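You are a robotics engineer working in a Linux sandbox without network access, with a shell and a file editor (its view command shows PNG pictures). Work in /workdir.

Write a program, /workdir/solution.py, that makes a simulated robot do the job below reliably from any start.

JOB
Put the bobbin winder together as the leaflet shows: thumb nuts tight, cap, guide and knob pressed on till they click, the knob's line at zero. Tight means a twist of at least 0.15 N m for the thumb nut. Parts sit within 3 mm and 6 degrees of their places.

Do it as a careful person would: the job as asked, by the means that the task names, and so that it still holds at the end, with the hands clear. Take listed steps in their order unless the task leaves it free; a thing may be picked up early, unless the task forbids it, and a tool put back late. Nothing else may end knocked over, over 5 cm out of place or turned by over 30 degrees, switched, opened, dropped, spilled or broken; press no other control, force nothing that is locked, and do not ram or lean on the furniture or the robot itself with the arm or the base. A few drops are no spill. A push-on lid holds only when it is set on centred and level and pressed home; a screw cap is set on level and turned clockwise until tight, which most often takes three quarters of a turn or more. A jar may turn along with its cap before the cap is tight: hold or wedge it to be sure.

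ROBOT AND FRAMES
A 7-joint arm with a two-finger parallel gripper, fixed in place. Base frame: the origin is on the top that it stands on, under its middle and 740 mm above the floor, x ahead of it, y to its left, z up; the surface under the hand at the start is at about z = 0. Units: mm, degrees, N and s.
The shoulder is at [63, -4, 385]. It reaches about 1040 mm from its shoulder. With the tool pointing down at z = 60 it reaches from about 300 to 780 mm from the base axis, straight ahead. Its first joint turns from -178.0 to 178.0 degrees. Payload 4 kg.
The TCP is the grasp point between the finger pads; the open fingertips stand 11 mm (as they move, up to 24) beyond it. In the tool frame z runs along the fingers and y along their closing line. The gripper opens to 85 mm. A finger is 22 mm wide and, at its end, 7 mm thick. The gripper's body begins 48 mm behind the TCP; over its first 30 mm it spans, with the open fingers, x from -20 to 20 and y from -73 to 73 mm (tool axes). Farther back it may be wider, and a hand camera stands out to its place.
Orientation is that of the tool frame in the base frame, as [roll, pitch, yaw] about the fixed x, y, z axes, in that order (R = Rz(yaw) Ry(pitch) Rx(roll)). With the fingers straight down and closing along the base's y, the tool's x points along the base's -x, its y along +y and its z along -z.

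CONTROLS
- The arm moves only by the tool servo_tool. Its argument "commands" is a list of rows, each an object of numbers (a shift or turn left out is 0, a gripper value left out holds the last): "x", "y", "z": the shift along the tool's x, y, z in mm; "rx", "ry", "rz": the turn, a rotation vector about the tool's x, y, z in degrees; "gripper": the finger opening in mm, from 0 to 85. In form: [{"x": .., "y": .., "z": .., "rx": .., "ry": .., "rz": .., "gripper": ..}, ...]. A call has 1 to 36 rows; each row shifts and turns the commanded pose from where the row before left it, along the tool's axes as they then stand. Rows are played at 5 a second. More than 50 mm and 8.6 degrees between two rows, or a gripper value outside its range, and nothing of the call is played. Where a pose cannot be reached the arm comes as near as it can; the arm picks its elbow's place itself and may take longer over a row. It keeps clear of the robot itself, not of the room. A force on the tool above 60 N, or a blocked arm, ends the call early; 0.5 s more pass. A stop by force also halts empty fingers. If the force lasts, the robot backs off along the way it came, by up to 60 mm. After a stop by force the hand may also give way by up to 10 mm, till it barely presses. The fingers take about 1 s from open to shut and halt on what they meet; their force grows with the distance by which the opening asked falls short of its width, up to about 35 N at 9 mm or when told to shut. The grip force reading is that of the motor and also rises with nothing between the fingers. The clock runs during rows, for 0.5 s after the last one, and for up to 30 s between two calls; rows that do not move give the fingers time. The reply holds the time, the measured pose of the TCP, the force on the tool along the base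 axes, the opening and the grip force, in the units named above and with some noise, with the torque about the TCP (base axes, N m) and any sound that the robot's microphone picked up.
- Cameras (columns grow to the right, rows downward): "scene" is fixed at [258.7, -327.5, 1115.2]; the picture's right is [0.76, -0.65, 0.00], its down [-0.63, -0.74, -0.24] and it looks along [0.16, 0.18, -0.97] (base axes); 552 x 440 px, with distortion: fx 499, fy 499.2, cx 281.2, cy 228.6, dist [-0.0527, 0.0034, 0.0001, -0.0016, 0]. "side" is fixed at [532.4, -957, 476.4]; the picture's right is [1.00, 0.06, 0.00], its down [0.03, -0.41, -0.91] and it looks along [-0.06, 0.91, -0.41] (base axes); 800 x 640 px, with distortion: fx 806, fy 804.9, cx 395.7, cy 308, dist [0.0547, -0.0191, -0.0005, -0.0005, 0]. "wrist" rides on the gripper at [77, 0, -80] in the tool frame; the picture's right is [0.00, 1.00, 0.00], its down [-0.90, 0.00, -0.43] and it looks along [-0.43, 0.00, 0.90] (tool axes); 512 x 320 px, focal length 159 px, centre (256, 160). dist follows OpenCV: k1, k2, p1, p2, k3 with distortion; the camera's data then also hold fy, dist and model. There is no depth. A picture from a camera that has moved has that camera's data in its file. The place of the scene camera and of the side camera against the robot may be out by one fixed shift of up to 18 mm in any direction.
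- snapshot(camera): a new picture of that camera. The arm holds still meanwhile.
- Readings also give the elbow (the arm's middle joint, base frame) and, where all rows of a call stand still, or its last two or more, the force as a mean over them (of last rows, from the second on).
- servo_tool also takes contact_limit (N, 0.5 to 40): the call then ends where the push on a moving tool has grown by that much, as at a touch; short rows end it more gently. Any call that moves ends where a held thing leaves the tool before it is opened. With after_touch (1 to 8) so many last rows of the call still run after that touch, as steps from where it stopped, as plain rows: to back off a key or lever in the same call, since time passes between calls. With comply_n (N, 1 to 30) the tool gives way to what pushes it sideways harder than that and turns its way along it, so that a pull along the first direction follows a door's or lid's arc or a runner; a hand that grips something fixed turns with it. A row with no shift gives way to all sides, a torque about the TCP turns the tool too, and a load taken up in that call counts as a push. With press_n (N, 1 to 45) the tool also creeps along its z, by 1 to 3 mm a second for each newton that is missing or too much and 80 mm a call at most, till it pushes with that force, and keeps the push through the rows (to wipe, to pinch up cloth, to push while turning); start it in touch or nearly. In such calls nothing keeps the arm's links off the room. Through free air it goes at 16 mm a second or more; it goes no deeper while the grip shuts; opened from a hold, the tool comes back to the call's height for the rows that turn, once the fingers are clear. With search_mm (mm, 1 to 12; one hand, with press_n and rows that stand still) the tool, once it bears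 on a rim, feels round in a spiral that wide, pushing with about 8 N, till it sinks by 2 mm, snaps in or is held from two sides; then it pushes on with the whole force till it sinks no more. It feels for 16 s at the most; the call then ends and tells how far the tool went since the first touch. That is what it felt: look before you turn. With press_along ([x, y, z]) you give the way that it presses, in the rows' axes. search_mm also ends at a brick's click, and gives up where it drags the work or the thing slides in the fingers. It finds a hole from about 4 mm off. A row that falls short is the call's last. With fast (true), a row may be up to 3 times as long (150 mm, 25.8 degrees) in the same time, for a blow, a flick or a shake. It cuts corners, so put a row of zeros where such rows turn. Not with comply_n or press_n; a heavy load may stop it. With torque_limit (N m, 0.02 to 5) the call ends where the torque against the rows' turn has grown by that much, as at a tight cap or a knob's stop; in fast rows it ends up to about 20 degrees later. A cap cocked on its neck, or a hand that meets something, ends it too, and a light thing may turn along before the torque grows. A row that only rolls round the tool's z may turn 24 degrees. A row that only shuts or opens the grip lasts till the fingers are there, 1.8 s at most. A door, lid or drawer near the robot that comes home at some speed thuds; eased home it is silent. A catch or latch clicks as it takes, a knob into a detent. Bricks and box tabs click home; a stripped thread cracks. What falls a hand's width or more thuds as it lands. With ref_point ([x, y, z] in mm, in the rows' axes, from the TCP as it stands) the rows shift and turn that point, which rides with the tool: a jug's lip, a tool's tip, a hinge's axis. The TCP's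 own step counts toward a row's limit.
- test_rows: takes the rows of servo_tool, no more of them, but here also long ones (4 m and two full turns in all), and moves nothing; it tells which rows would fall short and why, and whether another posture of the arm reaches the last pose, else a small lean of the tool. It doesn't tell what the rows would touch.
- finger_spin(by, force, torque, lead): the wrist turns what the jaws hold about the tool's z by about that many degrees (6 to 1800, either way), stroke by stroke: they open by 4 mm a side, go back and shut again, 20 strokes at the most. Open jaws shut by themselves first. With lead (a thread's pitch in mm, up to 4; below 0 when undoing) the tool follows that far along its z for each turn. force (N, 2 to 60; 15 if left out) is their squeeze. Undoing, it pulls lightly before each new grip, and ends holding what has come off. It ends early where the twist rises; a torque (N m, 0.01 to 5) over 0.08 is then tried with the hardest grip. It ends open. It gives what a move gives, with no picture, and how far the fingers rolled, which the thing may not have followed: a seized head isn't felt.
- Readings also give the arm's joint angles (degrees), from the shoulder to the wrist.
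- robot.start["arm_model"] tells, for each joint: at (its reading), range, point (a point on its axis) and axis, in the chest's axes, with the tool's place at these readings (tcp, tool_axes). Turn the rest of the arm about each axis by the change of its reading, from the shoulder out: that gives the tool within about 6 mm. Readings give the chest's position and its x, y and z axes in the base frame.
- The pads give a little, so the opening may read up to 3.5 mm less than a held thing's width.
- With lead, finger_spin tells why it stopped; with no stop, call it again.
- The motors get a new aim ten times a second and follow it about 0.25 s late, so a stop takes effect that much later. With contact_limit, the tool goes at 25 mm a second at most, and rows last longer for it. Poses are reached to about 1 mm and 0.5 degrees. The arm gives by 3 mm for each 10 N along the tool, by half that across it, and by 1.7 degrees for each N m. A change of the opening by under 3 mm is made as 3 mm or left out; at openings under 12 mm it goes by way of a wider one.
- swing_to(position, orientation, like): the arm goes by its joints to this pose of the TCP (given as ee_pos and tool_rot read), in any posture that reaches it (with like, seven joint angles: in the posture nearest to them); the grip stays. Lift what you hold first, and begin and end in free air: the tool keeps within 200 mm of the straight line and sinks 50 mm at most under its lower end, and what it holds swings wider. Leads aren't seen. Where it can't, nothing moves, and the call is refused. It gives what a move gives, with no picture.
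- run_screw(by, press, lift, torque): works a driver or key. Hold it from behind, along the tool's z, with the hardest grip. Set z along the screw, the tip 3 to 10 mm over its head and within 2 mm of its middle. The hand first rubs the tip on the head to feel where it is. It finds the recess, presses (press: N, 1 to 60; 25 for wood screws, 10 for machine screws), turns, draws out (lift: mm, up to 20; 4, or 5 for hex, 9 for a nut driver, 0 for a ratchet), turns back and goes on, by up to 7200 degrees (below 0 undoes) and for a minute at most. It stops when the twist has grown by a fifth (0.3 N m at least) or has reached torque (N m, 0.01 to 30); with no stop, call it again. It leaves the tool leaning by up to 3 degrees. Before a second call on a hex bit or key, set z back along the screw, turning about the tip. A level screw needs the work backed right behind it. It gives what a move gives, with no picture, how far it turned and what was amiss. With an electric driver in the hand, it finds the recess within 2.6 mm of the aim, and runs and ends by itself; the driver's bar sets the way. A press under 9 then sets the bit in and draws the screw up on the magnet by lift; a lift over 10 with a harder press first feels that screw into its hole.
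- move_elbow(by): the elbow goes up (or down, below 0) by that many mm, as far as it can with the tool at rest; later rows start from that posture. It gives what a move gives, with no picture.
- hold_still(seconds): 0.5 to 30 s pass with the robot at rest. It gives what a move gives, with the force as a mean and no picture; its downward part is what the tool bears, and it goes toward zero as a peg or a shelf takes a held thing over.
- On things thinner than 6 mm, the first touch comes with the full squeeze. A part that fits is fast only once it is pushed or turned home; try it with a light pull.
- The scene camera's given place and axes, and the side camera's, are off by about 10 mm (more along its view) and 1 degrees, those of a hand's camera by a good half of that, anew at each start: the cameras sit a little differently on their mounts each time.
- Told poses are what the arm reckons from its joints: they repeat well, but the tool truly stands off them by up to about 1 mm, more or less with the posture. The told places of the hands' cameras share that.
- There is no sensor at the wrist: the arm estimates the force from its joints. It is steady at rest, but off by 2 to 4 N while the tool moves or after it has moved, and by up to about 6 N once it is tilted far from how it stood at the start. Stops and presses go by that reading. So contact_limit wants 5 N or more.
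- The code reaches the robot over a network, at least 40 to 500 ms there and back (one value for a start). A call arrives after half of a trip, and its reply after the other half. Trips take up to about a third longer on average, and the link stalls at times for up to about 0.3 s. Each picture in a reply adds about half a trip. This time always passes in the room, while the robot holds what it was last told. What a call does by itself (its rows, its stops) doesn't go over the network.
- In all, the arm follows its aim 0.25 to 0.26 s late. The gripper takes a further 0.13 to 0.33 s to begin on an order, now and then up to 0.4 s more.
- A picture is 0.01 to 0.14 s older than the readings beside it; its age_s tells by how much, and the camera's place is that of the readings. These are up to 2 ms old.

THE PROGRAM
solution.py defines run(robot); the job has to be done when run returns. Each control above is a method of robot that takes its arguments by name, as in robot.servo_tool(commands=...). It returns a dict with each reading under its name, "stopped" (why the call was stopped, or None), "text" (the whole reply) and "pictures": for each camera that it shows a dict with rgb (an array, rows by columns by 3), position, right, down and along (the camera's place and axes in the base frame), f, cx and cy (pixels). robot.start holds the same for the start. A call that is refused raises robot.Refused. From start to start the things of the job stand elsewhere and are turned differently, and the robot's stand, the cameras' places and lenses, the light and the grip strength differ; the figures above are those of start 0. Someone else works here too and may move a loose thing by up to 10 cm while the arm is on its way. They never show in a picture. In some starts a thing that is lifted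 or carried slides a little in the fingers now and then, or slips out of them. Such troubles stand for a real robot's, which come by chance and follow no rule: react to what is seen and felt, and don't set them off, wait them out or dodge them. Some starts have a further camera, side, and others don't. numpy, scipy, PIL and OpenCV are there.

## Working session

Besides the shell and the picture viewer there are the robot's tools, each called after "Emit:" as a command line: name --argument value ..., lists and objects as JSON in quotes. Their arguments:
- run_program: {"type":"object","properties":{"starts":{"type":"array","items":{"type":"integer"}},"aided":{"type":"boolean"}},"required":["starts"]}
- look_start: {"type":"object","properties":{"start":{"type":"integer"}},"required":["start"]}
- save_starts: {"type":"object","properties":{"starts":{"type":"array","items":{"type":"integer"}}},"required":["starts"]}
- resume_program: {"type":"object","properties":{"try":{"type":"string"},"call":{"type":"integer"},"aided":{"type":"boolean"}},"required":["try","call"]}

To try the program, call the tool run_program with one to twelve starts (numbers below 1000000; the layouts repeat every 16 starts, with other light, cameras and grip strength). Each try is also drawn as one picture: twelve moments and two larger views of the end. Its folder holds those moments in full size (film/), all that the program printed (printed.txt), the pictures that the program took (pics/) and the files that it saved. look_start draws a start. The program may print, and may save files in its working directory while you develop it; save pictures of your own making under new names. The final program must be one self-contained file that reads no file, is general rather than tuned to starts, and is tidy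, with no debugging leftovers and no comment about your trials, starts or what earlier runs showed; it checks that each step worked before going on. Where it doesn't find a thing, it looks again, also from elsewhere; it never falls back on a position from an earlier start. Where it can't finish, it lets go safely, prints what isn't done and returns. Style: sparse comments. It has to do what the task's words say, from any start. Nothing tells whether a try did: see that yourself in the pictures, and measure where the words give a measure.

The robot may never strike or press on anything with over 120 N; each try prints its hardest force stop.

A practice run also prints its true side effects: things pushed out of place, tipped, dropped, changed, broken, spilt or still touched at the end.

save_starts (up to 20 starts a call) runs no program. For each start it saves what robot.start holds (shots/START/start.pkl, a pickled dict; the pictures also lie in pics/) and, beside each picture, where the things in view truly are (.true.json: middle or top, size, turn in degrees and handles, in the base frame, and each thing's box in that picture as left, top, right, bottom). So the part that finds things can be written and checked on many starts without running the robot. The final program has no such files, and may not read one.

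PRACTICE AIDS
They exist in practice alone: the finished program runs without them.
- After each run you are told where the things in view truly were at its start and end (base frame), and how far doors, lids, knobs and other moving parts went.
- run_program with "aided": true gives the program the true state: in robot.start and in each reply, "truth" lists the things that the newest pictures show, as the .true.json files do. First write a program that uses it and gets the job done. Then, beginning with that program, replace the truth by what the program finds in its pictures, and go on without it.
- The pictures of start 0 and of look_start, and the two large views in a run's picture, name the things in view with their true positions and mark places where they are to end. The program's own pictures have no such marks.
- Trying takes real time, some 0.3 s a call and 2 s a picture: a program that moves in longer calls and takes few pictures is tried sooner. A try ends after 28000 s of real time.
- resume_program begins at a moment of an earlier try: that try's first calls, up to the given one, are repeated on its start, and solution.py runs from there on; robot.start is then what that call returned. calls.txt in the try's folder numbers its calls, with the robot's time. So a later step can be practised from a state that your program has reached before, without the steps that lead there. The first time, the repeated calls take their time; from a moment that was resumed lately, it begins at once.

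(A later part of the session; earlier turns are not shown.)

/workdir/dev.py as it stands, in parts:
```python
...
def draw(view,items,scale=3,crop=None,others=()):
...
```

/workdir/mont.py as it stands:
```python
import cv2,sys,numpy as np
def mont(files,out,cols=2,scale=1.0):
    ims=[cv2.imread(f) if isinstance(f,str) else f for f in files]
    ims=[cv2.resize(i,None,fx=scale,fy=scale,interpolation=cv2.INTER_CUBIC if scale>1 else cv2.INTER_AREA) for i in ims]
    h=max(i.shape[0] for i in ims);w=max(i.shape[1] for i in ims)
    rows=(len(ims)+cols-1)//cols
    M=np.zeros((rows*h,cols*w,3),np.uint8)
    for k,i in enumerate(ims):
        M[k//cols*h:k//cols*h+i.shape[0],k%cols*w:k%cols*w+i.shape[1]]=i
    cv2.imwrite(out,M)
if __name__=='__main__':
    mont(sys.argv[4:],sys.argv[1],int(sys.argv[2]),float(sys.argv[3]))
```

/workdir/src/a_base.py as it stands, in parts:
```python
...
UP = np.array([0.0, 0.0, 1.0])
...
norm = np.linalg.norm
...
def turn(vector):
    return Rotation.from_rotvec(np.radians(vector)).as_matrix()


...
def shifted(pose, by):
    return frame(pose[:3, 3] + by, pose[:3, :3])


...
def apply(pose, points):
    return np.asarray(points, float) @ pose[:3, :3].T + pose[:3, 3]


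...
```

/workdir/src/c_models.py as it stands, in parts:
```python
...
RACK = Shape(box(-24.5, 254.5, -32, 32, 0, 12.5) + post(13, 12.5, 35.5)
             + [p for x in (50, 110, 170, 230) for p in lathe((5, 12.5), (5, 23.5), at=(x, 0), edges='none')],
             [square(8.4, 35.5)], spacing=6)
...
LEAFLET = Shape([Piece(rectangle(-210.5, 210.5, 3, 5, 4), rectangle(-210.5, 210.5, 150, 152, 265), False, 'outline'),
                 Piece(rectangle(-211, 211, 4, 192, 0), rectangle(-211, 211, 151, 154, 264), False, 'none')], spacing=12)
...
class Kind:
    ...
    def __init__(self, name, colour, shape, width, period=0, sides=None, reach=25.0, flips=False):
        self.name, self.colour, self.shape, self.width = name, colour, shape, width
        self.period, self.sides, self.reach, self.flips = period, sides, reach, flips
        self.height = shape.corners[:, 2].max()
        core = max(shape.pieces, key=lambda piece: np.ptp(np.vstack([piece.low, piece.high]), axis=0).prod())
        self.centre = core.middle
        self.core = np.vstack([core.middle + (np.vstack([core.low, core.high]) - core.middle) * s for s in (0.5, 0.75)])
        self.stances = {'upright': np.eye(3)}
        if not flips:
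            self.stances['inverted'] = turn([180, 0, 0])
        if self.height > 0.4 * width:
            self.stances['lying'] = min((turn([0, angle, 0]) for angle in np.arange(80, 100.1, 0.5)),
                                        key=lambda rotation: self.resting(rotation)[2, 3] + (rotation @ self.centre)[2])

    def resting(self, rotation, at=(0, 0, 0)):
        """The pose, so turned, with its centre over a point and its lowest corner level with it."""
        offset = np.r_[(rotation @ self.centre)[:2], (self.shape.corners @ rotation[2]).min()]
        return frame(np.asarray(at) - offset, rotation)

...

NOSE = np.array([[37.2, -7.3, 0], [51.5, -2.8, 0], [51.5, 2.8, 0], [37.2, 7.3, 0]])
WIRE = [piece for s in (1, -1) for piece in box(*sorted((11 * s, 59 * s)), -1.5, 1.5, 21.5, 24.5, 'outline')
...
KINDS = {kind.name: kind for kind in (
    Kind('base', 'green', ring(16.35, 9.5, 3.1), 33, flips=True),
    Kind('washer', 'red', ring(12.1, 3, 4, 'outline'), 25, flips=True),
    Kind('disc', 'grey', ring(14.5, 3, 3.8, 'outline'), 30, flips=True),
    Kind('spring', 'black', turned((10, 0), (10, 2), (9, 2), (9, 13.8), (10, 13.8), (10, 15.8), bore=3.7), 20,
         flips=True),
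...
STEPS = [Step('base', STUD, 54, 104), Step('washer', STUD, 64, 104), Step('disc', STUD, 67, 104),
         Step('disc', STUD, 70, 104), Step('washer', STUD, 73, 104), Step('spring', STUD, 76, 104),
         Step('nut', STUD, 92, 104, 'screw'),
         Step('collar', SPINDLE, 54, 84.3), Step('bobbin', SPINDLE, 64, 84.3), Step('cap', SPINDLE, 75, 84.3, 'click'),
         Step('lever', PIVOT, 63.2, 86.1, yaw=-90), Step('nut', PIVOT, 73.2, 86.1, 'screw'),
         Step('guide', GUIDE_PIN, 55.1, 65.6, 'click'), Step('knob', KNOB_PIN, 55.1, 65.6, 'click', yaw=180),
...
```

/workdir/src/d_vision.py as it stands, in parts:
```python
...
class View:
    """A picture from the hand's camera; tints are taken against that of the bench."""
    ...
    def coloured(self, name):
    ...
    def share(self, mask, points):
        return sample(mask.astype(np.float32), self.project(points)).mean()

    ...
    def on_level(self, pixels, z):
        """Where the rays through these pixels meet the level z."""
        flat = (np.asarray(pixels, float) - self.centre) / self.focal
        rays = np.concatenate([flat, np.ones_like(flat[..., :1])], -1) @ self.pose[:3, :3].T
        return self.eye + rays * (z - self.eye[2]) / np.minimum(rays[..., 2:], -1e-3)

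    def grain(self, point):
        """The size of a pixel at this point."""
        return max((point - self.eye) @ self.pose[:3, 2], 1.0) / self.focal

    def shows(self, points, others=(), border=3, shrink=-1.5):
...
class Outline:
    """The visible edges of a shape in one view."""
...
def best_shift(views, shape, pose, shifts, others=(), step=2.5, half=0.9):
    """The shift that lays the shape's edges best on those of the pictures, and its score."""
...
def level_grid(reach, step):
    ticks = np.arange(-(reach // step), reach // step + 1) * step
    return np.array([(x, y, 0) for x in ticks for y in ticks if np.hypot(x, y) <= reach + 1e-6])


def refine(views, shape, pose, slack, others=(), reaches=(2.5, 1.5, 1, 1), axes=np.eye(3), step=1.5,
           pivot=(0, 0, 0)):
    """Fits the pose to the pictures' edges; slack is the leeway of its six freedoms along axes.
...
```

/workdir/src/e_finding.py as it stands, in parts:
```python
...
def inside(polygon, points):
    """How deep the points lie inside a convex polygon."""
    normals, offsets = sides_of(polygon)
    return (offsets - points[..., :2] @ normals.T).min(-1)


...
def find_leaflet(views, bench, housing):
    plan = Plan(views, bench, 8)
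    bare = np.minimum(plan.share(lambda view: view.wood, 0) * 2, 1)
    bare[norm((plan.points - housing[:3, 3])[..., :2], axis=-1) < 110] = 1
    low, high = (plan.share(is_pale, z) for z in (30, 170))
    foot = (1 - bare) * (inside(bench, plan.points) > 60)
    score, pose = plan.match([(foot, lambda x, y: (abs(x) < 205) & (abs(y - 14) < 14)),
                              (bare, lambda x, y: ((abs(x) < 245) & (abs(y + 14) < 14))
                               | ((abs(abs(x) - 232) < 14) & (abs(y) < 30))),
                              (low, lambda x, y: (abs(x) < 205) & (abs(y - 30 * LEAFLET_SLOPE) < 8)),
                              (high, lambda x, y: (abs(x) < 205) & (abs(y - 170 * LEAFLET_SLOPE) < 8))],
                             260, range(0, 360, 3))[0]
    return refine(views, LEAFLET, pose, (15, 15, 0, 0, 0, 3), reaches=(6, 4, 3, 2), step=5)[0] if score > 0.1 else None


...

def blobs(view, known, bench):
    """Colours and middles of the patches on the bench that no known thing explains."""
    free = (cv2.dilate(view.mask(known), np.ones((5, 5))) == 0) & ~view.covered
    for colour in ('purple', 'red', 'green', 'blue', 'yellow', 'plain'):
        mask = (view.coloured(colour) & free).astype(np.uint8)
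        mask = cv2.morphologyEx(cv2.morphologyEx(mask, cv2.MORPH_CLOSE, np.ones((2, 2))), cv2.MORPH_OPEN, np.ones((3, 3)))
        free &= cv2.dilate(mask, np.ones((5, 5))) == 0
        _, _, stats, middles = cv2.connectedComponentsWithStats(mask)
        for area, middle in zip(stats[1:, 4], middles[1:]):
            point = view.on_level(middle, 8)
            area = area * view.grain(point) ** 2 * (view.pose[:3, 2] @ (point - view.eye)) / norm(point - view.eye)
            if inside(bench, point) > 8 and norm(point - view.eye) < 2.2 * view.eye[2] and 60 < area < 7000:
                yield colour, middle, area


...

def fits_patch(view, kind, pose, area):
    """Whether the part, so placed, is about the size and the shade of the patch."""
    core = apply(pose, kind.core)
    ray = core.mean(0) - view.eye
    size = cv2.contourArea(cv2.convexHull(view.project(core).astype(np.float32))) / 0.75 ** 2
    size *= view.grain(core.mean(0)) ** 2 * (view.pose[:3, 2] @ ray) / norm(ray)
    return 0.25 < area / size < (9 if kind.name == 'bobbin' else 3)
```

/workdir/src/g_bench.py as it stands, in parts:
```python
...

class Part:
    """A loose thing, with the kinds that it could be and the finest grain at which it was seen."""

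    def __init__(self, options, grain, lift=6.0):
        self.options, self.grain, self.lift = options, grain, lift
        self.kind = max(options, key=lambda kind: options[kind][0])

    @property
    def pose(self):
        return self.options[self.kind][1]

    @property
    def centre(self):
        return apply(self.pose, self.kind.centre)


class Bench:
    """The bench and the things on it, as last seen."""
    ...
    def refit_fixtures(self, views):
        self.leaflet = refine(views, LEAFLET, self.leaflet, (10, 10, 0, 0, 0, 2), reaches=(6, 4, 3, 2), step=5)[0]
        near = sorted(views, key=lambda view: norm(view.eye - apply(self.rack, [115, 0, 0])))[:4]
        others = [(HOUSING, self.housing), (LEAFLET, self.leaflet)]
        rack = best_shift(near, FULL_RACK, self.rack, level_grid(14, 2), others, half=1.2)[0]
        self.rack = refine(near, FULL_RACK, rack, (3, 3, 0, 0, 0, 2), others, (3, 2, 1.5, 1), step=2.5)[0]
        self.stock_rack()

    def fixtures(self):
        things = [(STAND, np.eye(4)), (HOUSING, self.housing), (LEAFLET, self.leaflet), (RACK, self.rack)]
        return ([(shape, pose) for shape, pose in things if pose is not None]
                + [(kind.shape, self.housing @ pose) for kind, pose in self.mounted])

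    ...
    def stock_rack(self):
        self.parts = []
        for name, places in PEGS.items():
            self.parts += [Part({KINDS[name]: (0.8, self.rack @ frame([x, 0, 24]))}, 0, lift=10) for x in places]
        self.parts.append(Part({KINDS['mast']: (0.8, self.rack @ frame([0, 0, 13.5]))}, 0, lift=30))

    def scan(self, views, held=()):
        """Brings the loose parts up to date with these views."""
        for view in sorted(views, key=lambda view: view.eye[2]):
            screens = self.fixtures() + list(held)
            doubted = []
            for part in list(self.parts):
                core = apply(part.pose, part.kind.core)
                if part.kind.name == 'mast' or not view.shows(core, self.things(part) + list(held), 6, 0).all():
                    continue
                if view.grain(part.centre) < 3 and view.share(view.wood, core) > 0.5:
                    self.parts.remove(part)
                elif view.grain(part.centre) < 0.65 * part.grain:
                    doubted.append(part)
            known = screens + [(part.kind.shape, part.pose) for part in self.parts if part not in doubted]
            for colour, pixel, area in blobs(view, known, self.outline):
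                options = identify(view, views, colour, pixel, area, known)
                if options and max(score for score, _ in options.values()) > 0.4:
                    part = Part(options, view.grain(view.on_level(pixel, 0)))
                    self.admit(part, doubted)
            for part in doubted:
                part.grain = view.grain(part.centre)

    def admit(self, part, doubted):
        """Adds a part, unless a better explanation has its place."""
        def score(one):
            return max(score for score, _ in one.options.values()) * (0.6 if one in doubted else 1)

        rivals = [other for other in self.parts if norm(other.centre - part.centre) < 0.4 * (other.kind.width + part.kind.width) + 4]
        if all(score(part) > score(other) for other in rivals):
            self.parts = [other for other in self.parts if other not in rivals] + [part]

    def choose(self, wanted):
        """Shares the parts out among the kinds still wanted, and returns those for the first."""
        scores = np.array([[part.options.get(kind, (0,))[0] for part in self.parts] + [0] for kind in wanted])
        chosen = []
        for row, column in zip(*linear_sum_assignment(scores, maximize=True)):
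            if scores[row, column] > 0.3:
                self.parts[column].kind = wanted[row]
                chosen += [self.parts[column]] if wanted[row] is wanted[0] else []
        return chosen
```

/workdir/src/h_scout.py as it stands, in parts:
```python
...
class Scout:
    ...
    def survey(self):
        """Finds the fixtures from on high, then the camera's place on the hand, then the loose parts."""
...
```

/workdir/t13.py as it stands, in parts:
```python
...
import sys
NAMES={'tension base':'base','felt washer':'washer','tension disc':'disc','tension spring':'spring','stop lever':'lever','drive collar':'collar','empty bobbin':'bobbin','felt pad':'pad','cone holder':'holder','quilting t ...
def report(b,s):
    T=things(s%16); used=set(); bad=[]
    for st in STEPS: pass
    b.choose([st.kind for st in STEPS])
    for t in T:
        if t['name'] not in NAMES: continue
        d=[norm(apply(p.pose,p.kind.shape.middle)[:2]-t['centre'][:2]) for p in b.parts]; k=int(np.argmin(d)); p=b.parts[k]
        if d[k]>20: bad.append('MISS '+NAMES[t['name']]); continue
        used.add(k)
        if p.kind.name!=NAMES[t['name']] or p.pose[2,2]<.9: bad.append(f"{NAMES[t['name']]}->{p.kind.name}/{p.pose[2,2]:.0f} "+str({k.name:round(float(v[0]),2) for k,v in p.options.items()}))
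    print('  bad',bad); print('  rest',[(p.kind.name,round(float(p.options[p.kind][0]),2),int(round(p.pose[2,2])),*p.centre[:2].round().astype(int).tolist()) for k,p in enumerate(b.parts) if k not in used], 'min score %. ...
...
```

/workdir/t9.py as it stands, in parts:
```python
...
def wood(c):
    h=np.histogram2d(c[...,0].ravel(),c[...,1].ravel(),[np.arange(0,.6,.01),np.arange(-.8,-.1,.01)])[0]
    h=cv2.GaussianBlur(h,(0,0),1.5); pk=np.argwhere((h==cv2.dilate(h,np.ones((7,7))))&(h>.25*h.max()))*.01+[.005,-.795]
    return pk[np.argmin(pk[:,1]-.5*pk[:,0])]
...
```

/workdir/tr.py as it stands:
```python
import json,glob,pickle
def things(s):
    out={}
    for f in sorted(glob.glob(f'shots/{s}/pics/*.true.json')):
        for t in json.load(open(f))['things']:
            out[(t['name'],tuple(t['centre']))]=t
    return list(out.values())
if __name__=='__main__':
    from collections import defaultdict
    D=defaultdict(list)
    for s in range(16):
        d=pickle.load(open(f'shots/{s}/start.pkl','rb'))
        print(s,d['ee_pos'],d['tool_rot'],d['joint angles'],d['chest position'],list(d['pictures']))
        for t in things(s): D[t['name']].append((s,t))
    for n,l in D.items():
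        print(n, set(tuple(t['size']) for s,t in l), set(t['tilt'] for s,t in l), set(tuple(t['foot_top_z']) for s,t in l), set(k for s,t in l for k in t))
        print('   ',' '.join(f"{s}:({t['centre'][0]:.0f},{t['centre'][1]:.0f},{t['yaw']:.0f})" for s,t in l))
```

```bash
cd /workdir; cat > t14.py <<'E'
from dev import *
from tr import things
import sys,time,glob
NAMES={'tension base':'base','felt washer':'washer','tension disc':'disc','tension spring':'spring','stop lever':'lever','drive collar':'collar','empty bobbin':'bobbin','felt pad':'pad','cone holder':'holder','quilting thread cone':'cone','square mast':'mast','eyelet bar':'bar','thumb nut':'nut'}
def load(s):
    d=pickle.load(open(sorted(glob.glob(f'runs/*_start{s}/survey.pkl'))[-1],'rb'))
    V=[[View(p,d['mount'],t,g,d['wood']) for p,t,g in grp] for grp in d['views']]
    b=Bench(); b.outline,b.housing,b.leaflet,b.rack=d['outline'],d['housing'],d['leaflet'],d['rack']; b.stock_rack()
    return V,b,d
def report(b,s):
    T=things(s%16); used=set(); bad=[]; errs=[]
    b.choose([st.kind for st in STEPS])
    for t in T:
        if t['name'] not in NAMES: continue
        d=[norm(apply(p.pose,p.kind.shape.middle)[:2]-t['centre'][:2]) for p in b.parts]; k=int(np.argmin(d)); p=b.parts[k]
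        if d[k]>20: bad.append('MISS '+NAMES[t['name']]); continue
        used.add(k); errs.append(d[k])
        if p.kind.name!=NAMES[t['name']] or p.pose[2,2]<.9: bad.append(f"{NAMES[t['name']]}->{p.kind.name}/{p.pose[2,2]:.0f} "+str({k.name:round(float(v[0]),2) for k,v in p.options.items()}))
    print('  bad',bad,'maxerr %.1f'%max(errs)); print('  rest',[(p.kind.name,round(float(p.options[p.kind][0]),2),int(round(p.pose[2,2])),*p.centre[:2].round().astype(int).tolist()) for k,p in enumerate(b.parts) if k not in used], 'min',min((round(float(b.parts[k].options[b.parts[k].kind][0]),2),b.parts[k].kind.name) for k in used))
if __name__=='__main__':
  for s in map(int,sys.argv[1:]):
    V,b,d=load(s); t=time.time(); b.scan(V[2]+V[1]); print(s,round(time.time()-t,1)); report(b,s)
E
(python t14.py 0 1 2 3 4 5 > /tmp/o1 &) ; python t14.py 6 7 10 13 15 > /tmp/o2; sleep 8; cat /tmp/o1 /tmp/o2
```

```text
0 5.3
  bad [] maxerr 11.2
  rest [('nut', 0.64, 1, 736, -163), ('guide', 0.69, 0, 650, -252), ('knob', 0.63, 1, 35, 298), ('cap', 0.71, 1, 406, -314)] min (0.48, 'bar')
1 7.8
  bad ["holder->holder/-1 {'nut': 0.49, 'holder': 0.36}", 'MISS bar'] maxerr 4.2
  rest [('cap', 0.69, 1, 660, -256), ('nut', 0.49, 1, 699, -207), ('knob', 0.59, 1, 156, 67)] min (0.36, 'holder')
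2 6.0
  bad [] maxerr 3.8
  rest [('knob', 0.66, 1, 211, 140), ('cap', 0.7, 1, 448, -383), ('nut', 0.7, 1, 651, -318), ('guide', 0.51, 0, 717, -393)] min (0.44, 'bar')
3 4.6
  bad [] maxerr 5.0
  rest [('cap', 0.78, 1, 524, -428), ('guide', 0.58, 0, 719, -437), ('nut', 0.65, 1, 671, -194), ('knob', 0.79, 1, 255, 84)] min (0.44, 'lever')
4 5.0
  bad [] maxerr 5.9
  rest [('cap', 0.52, 1, 492, -284), ('nut', 0.6, 1, 691, -197), ('knob', 0.55, 1, 179, 232), ('guide', 0.71, 0, 496, -420)] min (0.47, 'collar')
5 8.5
  bad [] maxerr 2.0
  rest [('knob', 0.82, 1, 108, 303), ('mast', 0.4, 0, 676, 51), ('cap', 0.74, 1, 637, -266), ('nut', 0.73, 1, 583, -241), ('guide', 0.71, 0, 583, -343), ('guide', 0.46, 0, 739, 0)] min (0.48, 'bar')
6 9.1
  bad ['MISS bar'] maxerr 1.5
  rest [('knob', 0.78, 1, 251, 192), ('nut', 0.78, 1, 712, -304), ('guide', 0.46, 0, 676, -280), ('guide', 0.5, 0, 653, 73), ('cap', 0.87, 1, 483, -406), ('mast', 0.44, 0, 404, 296), ('guide', 0.41, 0, 632, 85)] min (0.69, 'pad')
7 7.7
  bad [] maxerr 6.6
  rest [('cap', 0.87, 1, 296, 299), ('nut', 0.86, 1, 127, 285), ('guide', 0.49, 0, 80, 302), ('knob', 0.62, 1, 986, 257)] min (0.48, 'bar')
10 7.2
  bad [] maxerr 3.2
  rest [('guide', 0.44, 0, 121, -481), ('knob', 0.82, 1, 372, 396), ('cap', 0.58, 1, 126, -384), ('nut', 0.51, 1, 223, -460)] min (0.42, 'bar')
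13 4.2
  bad ["collar->knob/1 {'spring': 0.32, 'collar': 0.53, 'knob': 0.34}"] maxerr 5.8
  rest [('collar', 0.56, 1, 146, 24), ('cap', 0.66, 1, 122, -676), ('disc', 0.44, 1, 475, 216), ('nut', 0.64, 1, 326, -726), ('guide', 0.5, 0, 191, -762)] min (0.34, 'knob')
15 5.0
  bad [] maxerr 5.8
  rest [('knob', 0.66, 1, 224, -10), ('cap', 0.63, 1, 300, -552), ('nut', 0.7, 1, 380, -525), ('guide', 0.53, 0, 200, -548)] min (0.44, 'bar')
```

```bash
cd /workdir; cat > t15.py <<'E'
from t14 import *
def crops(s,pts,h=30,sc=4,n=2):
    V,b,d=load(s); b.scan(V[2]+V[1]); b.choose([st.kind for st in STEPS]); out=[]
    for p in pts:
        p=np.array([*p,8.]); vs=sorted([v for v in V[2]+V[1] if v.shows(p[None],b.fixtures()).all()],key=lambda v:v.grain(p))[:n]
        for v in vs: out.append(draw(v,[(q.kind.shape,q.pose) for q in b.parts if norm(q.centre-p)<100],sc,(p,h)))
    return out
if __name__=='__main__':
    ims=crops(1,[(357,-73),(517,-454)])+crops(6,[(699,-437),(653,73),(404,296)])+crops(13,[(146,24),(321,-255),(475,216)])+crops(0,[(390,-186),(234,380)])
    mont(ims,'v/a.png',6,1)
    for s in (0,1,7,13):
        V,b,d=load(s); b.scan(V[2]+V[1]); b.choose([st.kind for st in STEPS])
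        print(s,[(NAMES[t['name']],min(norm(apply(p.pose,p.kind.shape.middle)[:2]-t['centre'][:2]) for p in b.parts).round(1).item()) for t in things(s) if t['name'] in NAMES])
E
python t15.py
```

```text
0 [('base', 1.3), ('washer', 1.0), ('disc', 0.9), ('disc', 0.4), ('washer', 0.2), ('spring', 0.4), ('lever', 11.2), ('collar', 0.9), ('bobbin', 0.3), ('pad', 1.5), ('holder', 1.1), ('cone', 0.4), ('mast', 0.5), ('bar', 1.5), ('nut', 1.2)]
1 [('base', 1.3), ('washer', 0.4), ('disc', 0.5), ('disc', 0.1), ('washer', 1.0), ('spring', 0.3), ('lever', 0.6), ('collar', 1.9), ('bobbin', 1.7), ('pad', 2.0), ('holder', 4.2), ('cone', 1.7), ('mast', 0.2), ('bar', 202.8), ('nut', 1.7)]
7 [('base', 0.8), ('washer', 1.4), ('disc', 0.8), ('disc', 1.3), ('washer', 1.2), ('spring', 1.0), ('lever', 0.1), ('collar', 1.5), ('bobbin', 1.0), ('pad', 1.6), ('holder', 1.3), ('cone', 1.7), ('mast', 0.7), ('bar', 6.6), ('nut', 1.9)]
13 [('base', 1.4), ('washer', 2.1), ('disc', 2.0), ('disc', 1.7), ('washer', 1.8), ('spring', 1.9), ('lever', 1.6), ('collar', 5.8), ('bobbin', 2.9), ('pad', 0.6), ('holder', 2.2), ('cone', 0.3), ('mast', 1.7), ('bar', 1.5), ('nut', 0.3)]
```

View /workdir/v/a.png

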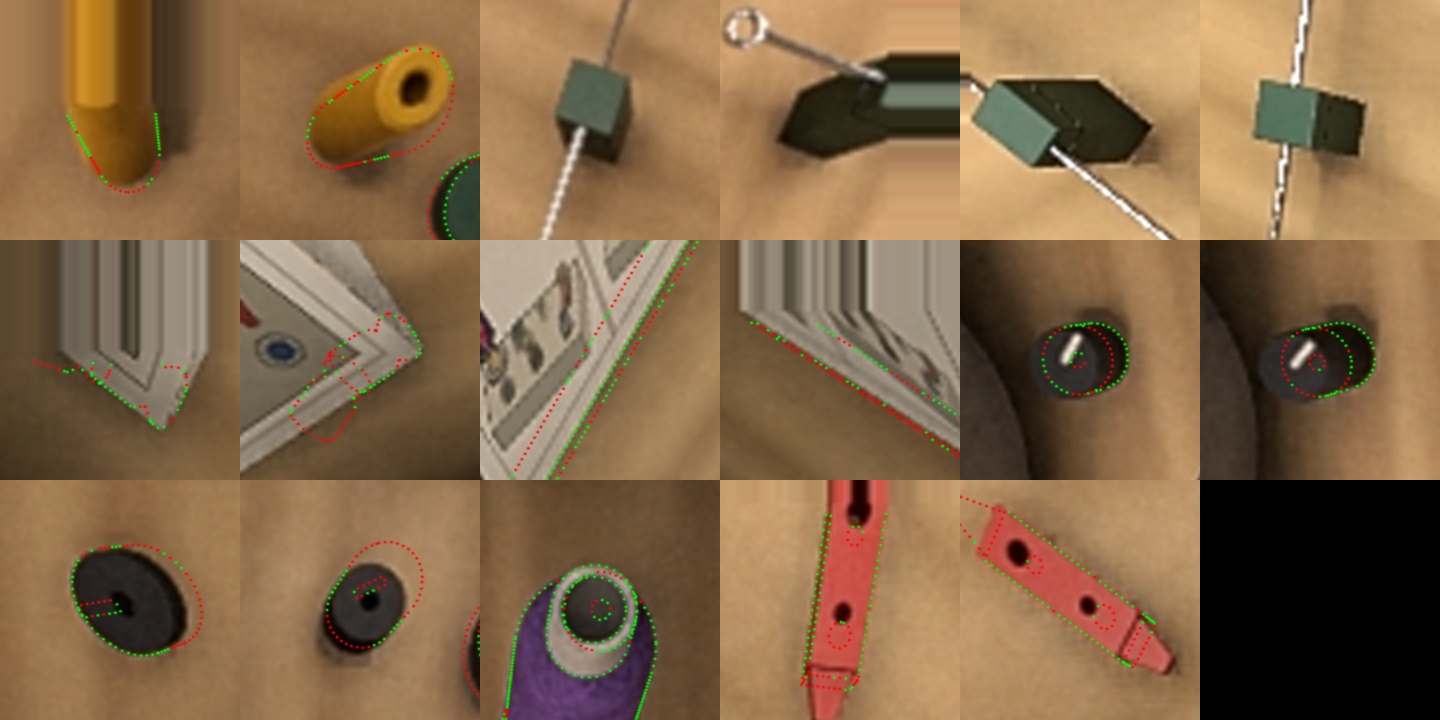

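```bash
cd /workdir; cat > t16.py <<'E'
from t14 import *
ims=[]
for s in (0,5,6,13):
    V,b,d=load(s); A=V[0]+V[1]+V[2]
    vs=sorted(A,key=lambda v:-len(Outline(v,LEAFLET,b.leaflet).points))
    for v in (vs[0],vs[2],vs[4]): ims.append(draw(v,[(LEAFLET,b.leaflet),(RACK,b.rack)],1))
mont(ims,'v/a.png',3,1)
E
python t16.py && echo ok
```

```text
ok
```

View /workdir/v/a.png

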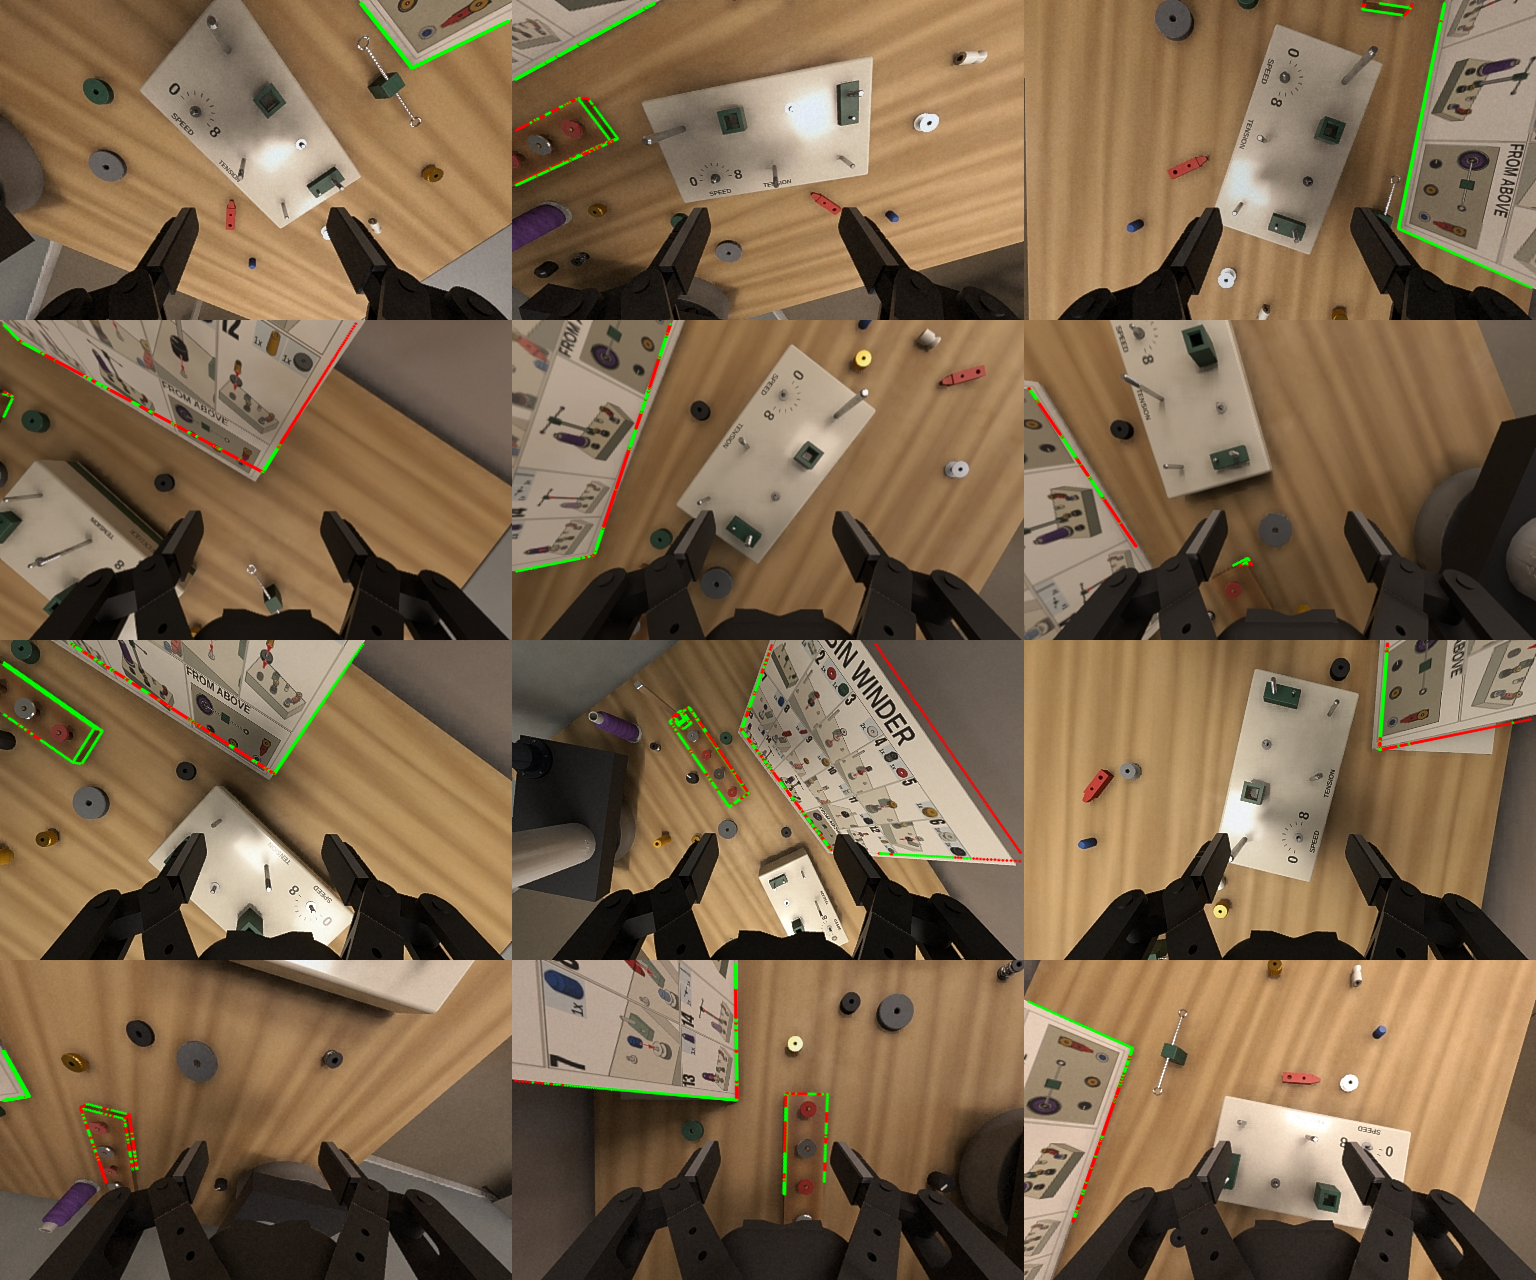

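```bash
cd /workdir; python - <<'E'
s=open('src/d_vision.py').read()
s=s.replace('''    @property
    def eye(self):''','''    def cutout(self):
        """The same view with no edges but those of the bare bench."""
        view = copy.copy(self)
        view.smooth = cv2.GaussianBlur(self.wood.astype(np.float32), (0, 0), 1)[..., None] * np.float32([60, 60])
        return view

    @property
    def eye(self):''')
open('src/d_vision.py','w').write(s)

s=open('src/e_finding.py').read()
s=s.replace('''    return refine(views, LEAFLET, pose, (15, 15, 0, 0, 0, 3), reaches=(6, 4, 3, 2), step=5)[0] if score > 0.1 else None
''','''    return refit_leaflet(views, pose) if score > 0.1 else None


def refit_leaflet(views, pose):
    views = [view.cutout() for view in views]
    pose = best_shift(views, LEAFLET, pose, level_grid(30, 4), step=6, half=2)[0]
    return refine(views, LEAFLET, pose, (8, 8, 0, 0, 0, 3), reaches=(6, 4, 3, 2), step=5)[0]
''')
i=s.index('def blobs(')
s=s[:i]+'''def grown(mask, pixels):
    return cv2.dilate(mask, cv2.getStructuringElement(cv2.MORPH_ELLIPSE, (2 * pixels + 1,) * 2)) > 0


def blobs(view, known, bench):
    """Colours, middles and sizes of the patches on the bench that no known thing explains."""
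    free = ~grown(view.mask(known), 2) & ~view.covered
    for colour in ('purple', 'red', 'green', 'blue', 'yellow', 'plain'):
        mask = (view.coloured(colour) & free).astype(np.uint8)
        mask = cv2.morphologyEx(cv2.morphologyEx(mask, cv2.MORPH_CLOSE, np.ones((2, 2))), cv2.MORPH_OPEN, np.ones((3, 3)))
        free &= ~grown(mask, 2)
        _, _, stats, middles = cv2.connectedComponentsWithStats(mask)
        for (*corner, width, height, area), middle in zip(stats[1:], middles[1:]):
            point = view.on_level(middle, 8)
            area = area * view.grain(point) ** 2 * (view.pose[:3, 2] @ (point - view.eye)) / norm(point - view.eye)
            whole = min(corner) > 0 and (np.add(corner, [width, height]) < view.size).all()
            if whole and inside(bench, point) > 8 and norm(point - view.eye) < 2.2 * view.eye[2] and 60 < area < 7000:
                yield colour, middle, area


def best_views(views, points, others, count=3):
    """The closest views that show most of the points."""
    chosen = []
    for view in sorted(views, key=lambda view: norm(points[0] - view.eye)):
        if len(chosen) == count or chosen and norm(points[0] - view.eye) > 1.5 * norm(points[0] - chosen[0].eye):
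            break
        if view.shows(points, others, shrink=0).mean() > 0.7:
            chosen.append(view)
    return chosen


def colour_match(view, kind, pose):
    """From 0 to 1: whether the part's colour fills its outline and ends there."""
    body = view.mask([(kind.shape, pose)])
    rim = grown(body, 3) & ~grown(body, 1) & ~view.covered
    family = view.coloured('plain' if kind.colour in PLAIN else kind.colour)
    fill = view.share(view.coloured(kind.colour), apply(pose, kind.core))
    spill = family[rim].mean() if rim.any() else 1.0
    return min(1.0, 0.15 + fill / 0.6) * (1 - spill) ** 2


def judge(views, kind, pose, others, slack=(2, 2, 0.5, 0, 0, 8)):
    """Fits a resting part to the views; returns a score from 0 to 1 and the pose."""
    round_and_upright = not kind.period and abs(pose[2, 2]) > 0.99
    slack = (*slack[:5], 0 if round_and_upright else slack[5])
    pose, quality = refine(views, kind.shape, pose, slack, others, (2, 1.5, 1, 1), pivot=kind.centre)
    return quality * np.mean([colour_match(view, kind, pose) for view in views]), pose


def identify(view, views, colour, pixel, area, others, level=0.0):
    """The kinds that a patch could be, each with its best score and pose."""
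    spot = view.on_level(pixel, level + 10)
    views = best_views(views, spot + np.vstack([level_grid(10, 10), 15 * UP]), others) or [view]
    options = {}
    for kind in KINDS.values():
        if kind.colour != colour and not (colour == 'plain' and kind.colour in PLAIN):
            continue
        for stance, rotation in kind.stances.items():
            period = (180 if kind.flips else 360) if stance == 'lying' else kind.period
            guesses = []
            for yaw in np.arange(0, max(period, 1), 8 if kind.shape.radius > 50 else 15):
                pose = kind.resting(turn([0, 0, yaw]) @ rotation, level * UP)
                centre = apply(pose, kind.centre)
                pose = shifted(pose, view.on_level(pixel, centre[2]) - centre)
                if yaw == 0 and not fits_patch(view, kind, pose, area):
                    break
                spacing = max(0.9 * views[0].grain(spot), 1.2)
                guesses.append(best_shift(views[:2], kind.shape, pose, level_grid(7, spacing)))
            for pose, _ in sorted(guesses, key=lambda guess: -guess[1])[:3 if stance == kind.usual else 1]:
                score, pose = judge(views, kind, pose, others)
                score *= 1 if stance == kind.usual else 0.85
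                if score > options.get(kind, (0.1,))[0]:
                    options[kind] = score, pose
    return options


'''+s[s.index('def fits_patch('):]
open('src/e_finding.py','w').write(s)

s=open('src/c_models.py').read()
s=s.replace('''        self.stances = {'upright': np.eye(3)}
''','''        self.usual = 'lying' if name in ('guide', 'mast') else 'upright'
        self.stances = {} if name == 'mast' else {'upright': np.eye(3)}
''')
s=s.replace('''NOSE = np.array''','''PLAIN = ('black', 'grey', 'white')
NOSE = np.array''')
open('src/c_models.py','w').write(s)

s=open('src/g_bench.py').read()
s=s.replace("refine(views, LEAFLET, self.leaflet, (10, 10, 0, 0, 0, 2), reaches=(6, 4, 3, 2), step=5)[0]","refit_leaflet(views, self.leaflet)")
i=s.index('    def scan('); j=s.index('    def choose(')
s=s[:i]+'''    def scan(self, views, held=()):
        """Brings the loose parts up to date with these views."""
        for part in list(self.parts):
            core = apply(part.pose, part.kind.core)
            seen = [view for view in views if view.shows(core, self.things(part) + list(held), 6, 0).all()]
            view = min(seen, key=lambda view: norm(view.eye - part.centre), default=None)
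            if view and not part.racked and view.grain(part.centre) < 2.5 and view.share(view.wood, core) > 0.6:
                self.parts.remove(part)
        for view in views:
            screens = self.fixtures() + list(held)
            sure = [part for part in self.parts if part.racked or part.score > 0.55 or part.kind.name == 'cone']
            known = screens + [(part.kind.shape, part.pose) for part in sure]
            for colour, pixel, area in blobs(view, known, self.outline):
                options = identify(view, views, colour, pixel, area, known)
                if options:
                    self.admit(Part(options))

    def admit(self, part):
        """Adds a part, or pools it with those already known at its place."""
        rivals = [other for other in self.parts
                  if norm(other.centre - part.centre) < 0.4 * (other.kind.width + part.kind.width) + 4]
        options = {}
        for kind, (score, pose) in itertools.chain(*(one.options.items() for one in [*rivals, part])):
            if score > options.get(kind, (0,))[0]:
                options[kind] = score, pose
        if Part(options).score > 0.3 and not any(other.racked for other in rivals):
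            self.parts = [other for other in self.parts if other not in rivals] + [Part(options)]

'''+s[j:]
i=s.index('class Part:'); j=s.index('    @property')
s=s[:i]+'''class Part:
    """A loose thing, with a score and a pose for each kind that it could be."""

    def __init__(self, options, racked=False):
        self.options, self.racked = options, racked
        self.kind = max(options, key=lambda kind: options[kind][0])

    @property
    def score(self):
        return self.options[self.kind][0]

'''+s[j:]
s=s.replace("}, 0, lift=10)","}, True)").replace("}, 0, lift=30)","}, True)")
open('src/g_bench.py','w').write(s)
s=open('t14.py').read()
s=s.replace("b.stock_rack()","b.refit_fixtures(V[1]+V[2])").replace("'maxerr %.1f'%max(errs)","'maxerr %.1f'%max(errs),b.parts[list(used)[0]].kind.name if 0 else ''")
open('t14.py','w').write(s)
E
(python t14.py 0 1 2 3 4 5 > /tmp/o1 2>&1 &) ; python t14.py 6 7 10 13 15 > /tmp/o2 2>&1; sleep 15; cat /tmp/o1 /tmp/o2
```

```text
0 6.7
  bad [] maxerr 1.5 
  rest [('cap', 0.74, 1, 406, -314), ('nut', 0.67, 1, 736, -164), ('guide', 0.66, 0, 650, -252), ('knob', 0.81, 1, 35, 298)] min (0.55, 'bar')
1 8.9
  bad [] maxerr 1.9 
  rest [('cap', 0.56, 1, 660, -256), ('nut', 0.66, 1, 700, -209), ('knob', 0.62, 1, 157, 68), ('guide', 0.45, 0, 740, -375)] min (0.53, 'pad')
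2 5.6
  bad [] maxerr 1.8 
  rest [('nut', 0.71, 1, 651, -319), ('guide', 0.65, 0, 718, -392), ('cap', 0.68, 1, 448, -383), ('knob', 0.63, 1, 212, 140)] min (0.56, 'bar')
3 6.4
  bad [] maxerr 2.3 
  rest [('cap', 0.81, 1, 524, -428), ('nut', 0.74, 1, 672, -193), ('knob', 0.8, 1, 254, 84), ('guide', 0.57, 0, 718, -436)] min (0.7, 'lever')
4 13.8
  bad [] maxerr 3.9 
  rest [('cap', 0.6, 1, 491, -284), ('guide', 0.79, 0, 496, -420), ('knob', 0.45, 1, 179, 233), ('nut', 0.51, 1, 690, -197)] min (0.42, 'bobbin')
5 12.1
  bad [] maxerr 1.2 
  rest [('cap', 0.76, 1, 637, -265), ('nut', 0.75, 1, 583, -241), ('guide', 0.87, 0, 583, -343), ('knob', 0.82, 1, 108, 303), ('guide', 0.31, 1, 747, -261)] min (0.48, 'bar')
6 5.9
  bad [] maxerr 1.3 
  rest [('cap', 0.89, 1, 483, -406), ('nut', 0.81, 1, 712, -304), ('guide', 0.56, 0, 666, -275), ('disc', 0.55, 1, 252, 182), ('guide', 0.32, 0, 85, 284)] min (0.59, 'bar')
7 7.2
  bad [] maxerr 1.9 
  rest [('cap', 0.86, 1, 296, 299), ('nut', 0.85, 1, 127, 285), ('guide', 0.71, 0, 80, 313), ('knob', 0.87, 1, 987, 257)] min (0.61, 'bar')
10 19.9
  bad [] maxerr 3.1 
  rest [('nut', 0.58, 1, 223, -461), ('knob', 0.82, 1, 372, 397), ('cap', 0.93, 1, 128, -385), ('guide', 0.68, 0, 110, -485)] min (0.48, 'holder')
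13 11.5
  bad [] maxerr 2.9 
  rest [('nut', 0.65, 1, 329, -726), ('guide', 0.56, 0, 188, -752), ('knob', 0.66, 1, 146, 24), ('cap', 0.71, 1, 122, -676), ('pad', 0.32, 1, 479, 208)] min (0.49, 'bar')
15 6.4
  bad [] maxerr 2.3 
  rest [('cap', 0.64, 1, 300, -552), ('nut', 0.7, 1, 380, -525), ('guide', 0.62, 0, 199, -537), ('knob', 0.69, 1, 224, -10)] min (0.55, 'bobbin')
```

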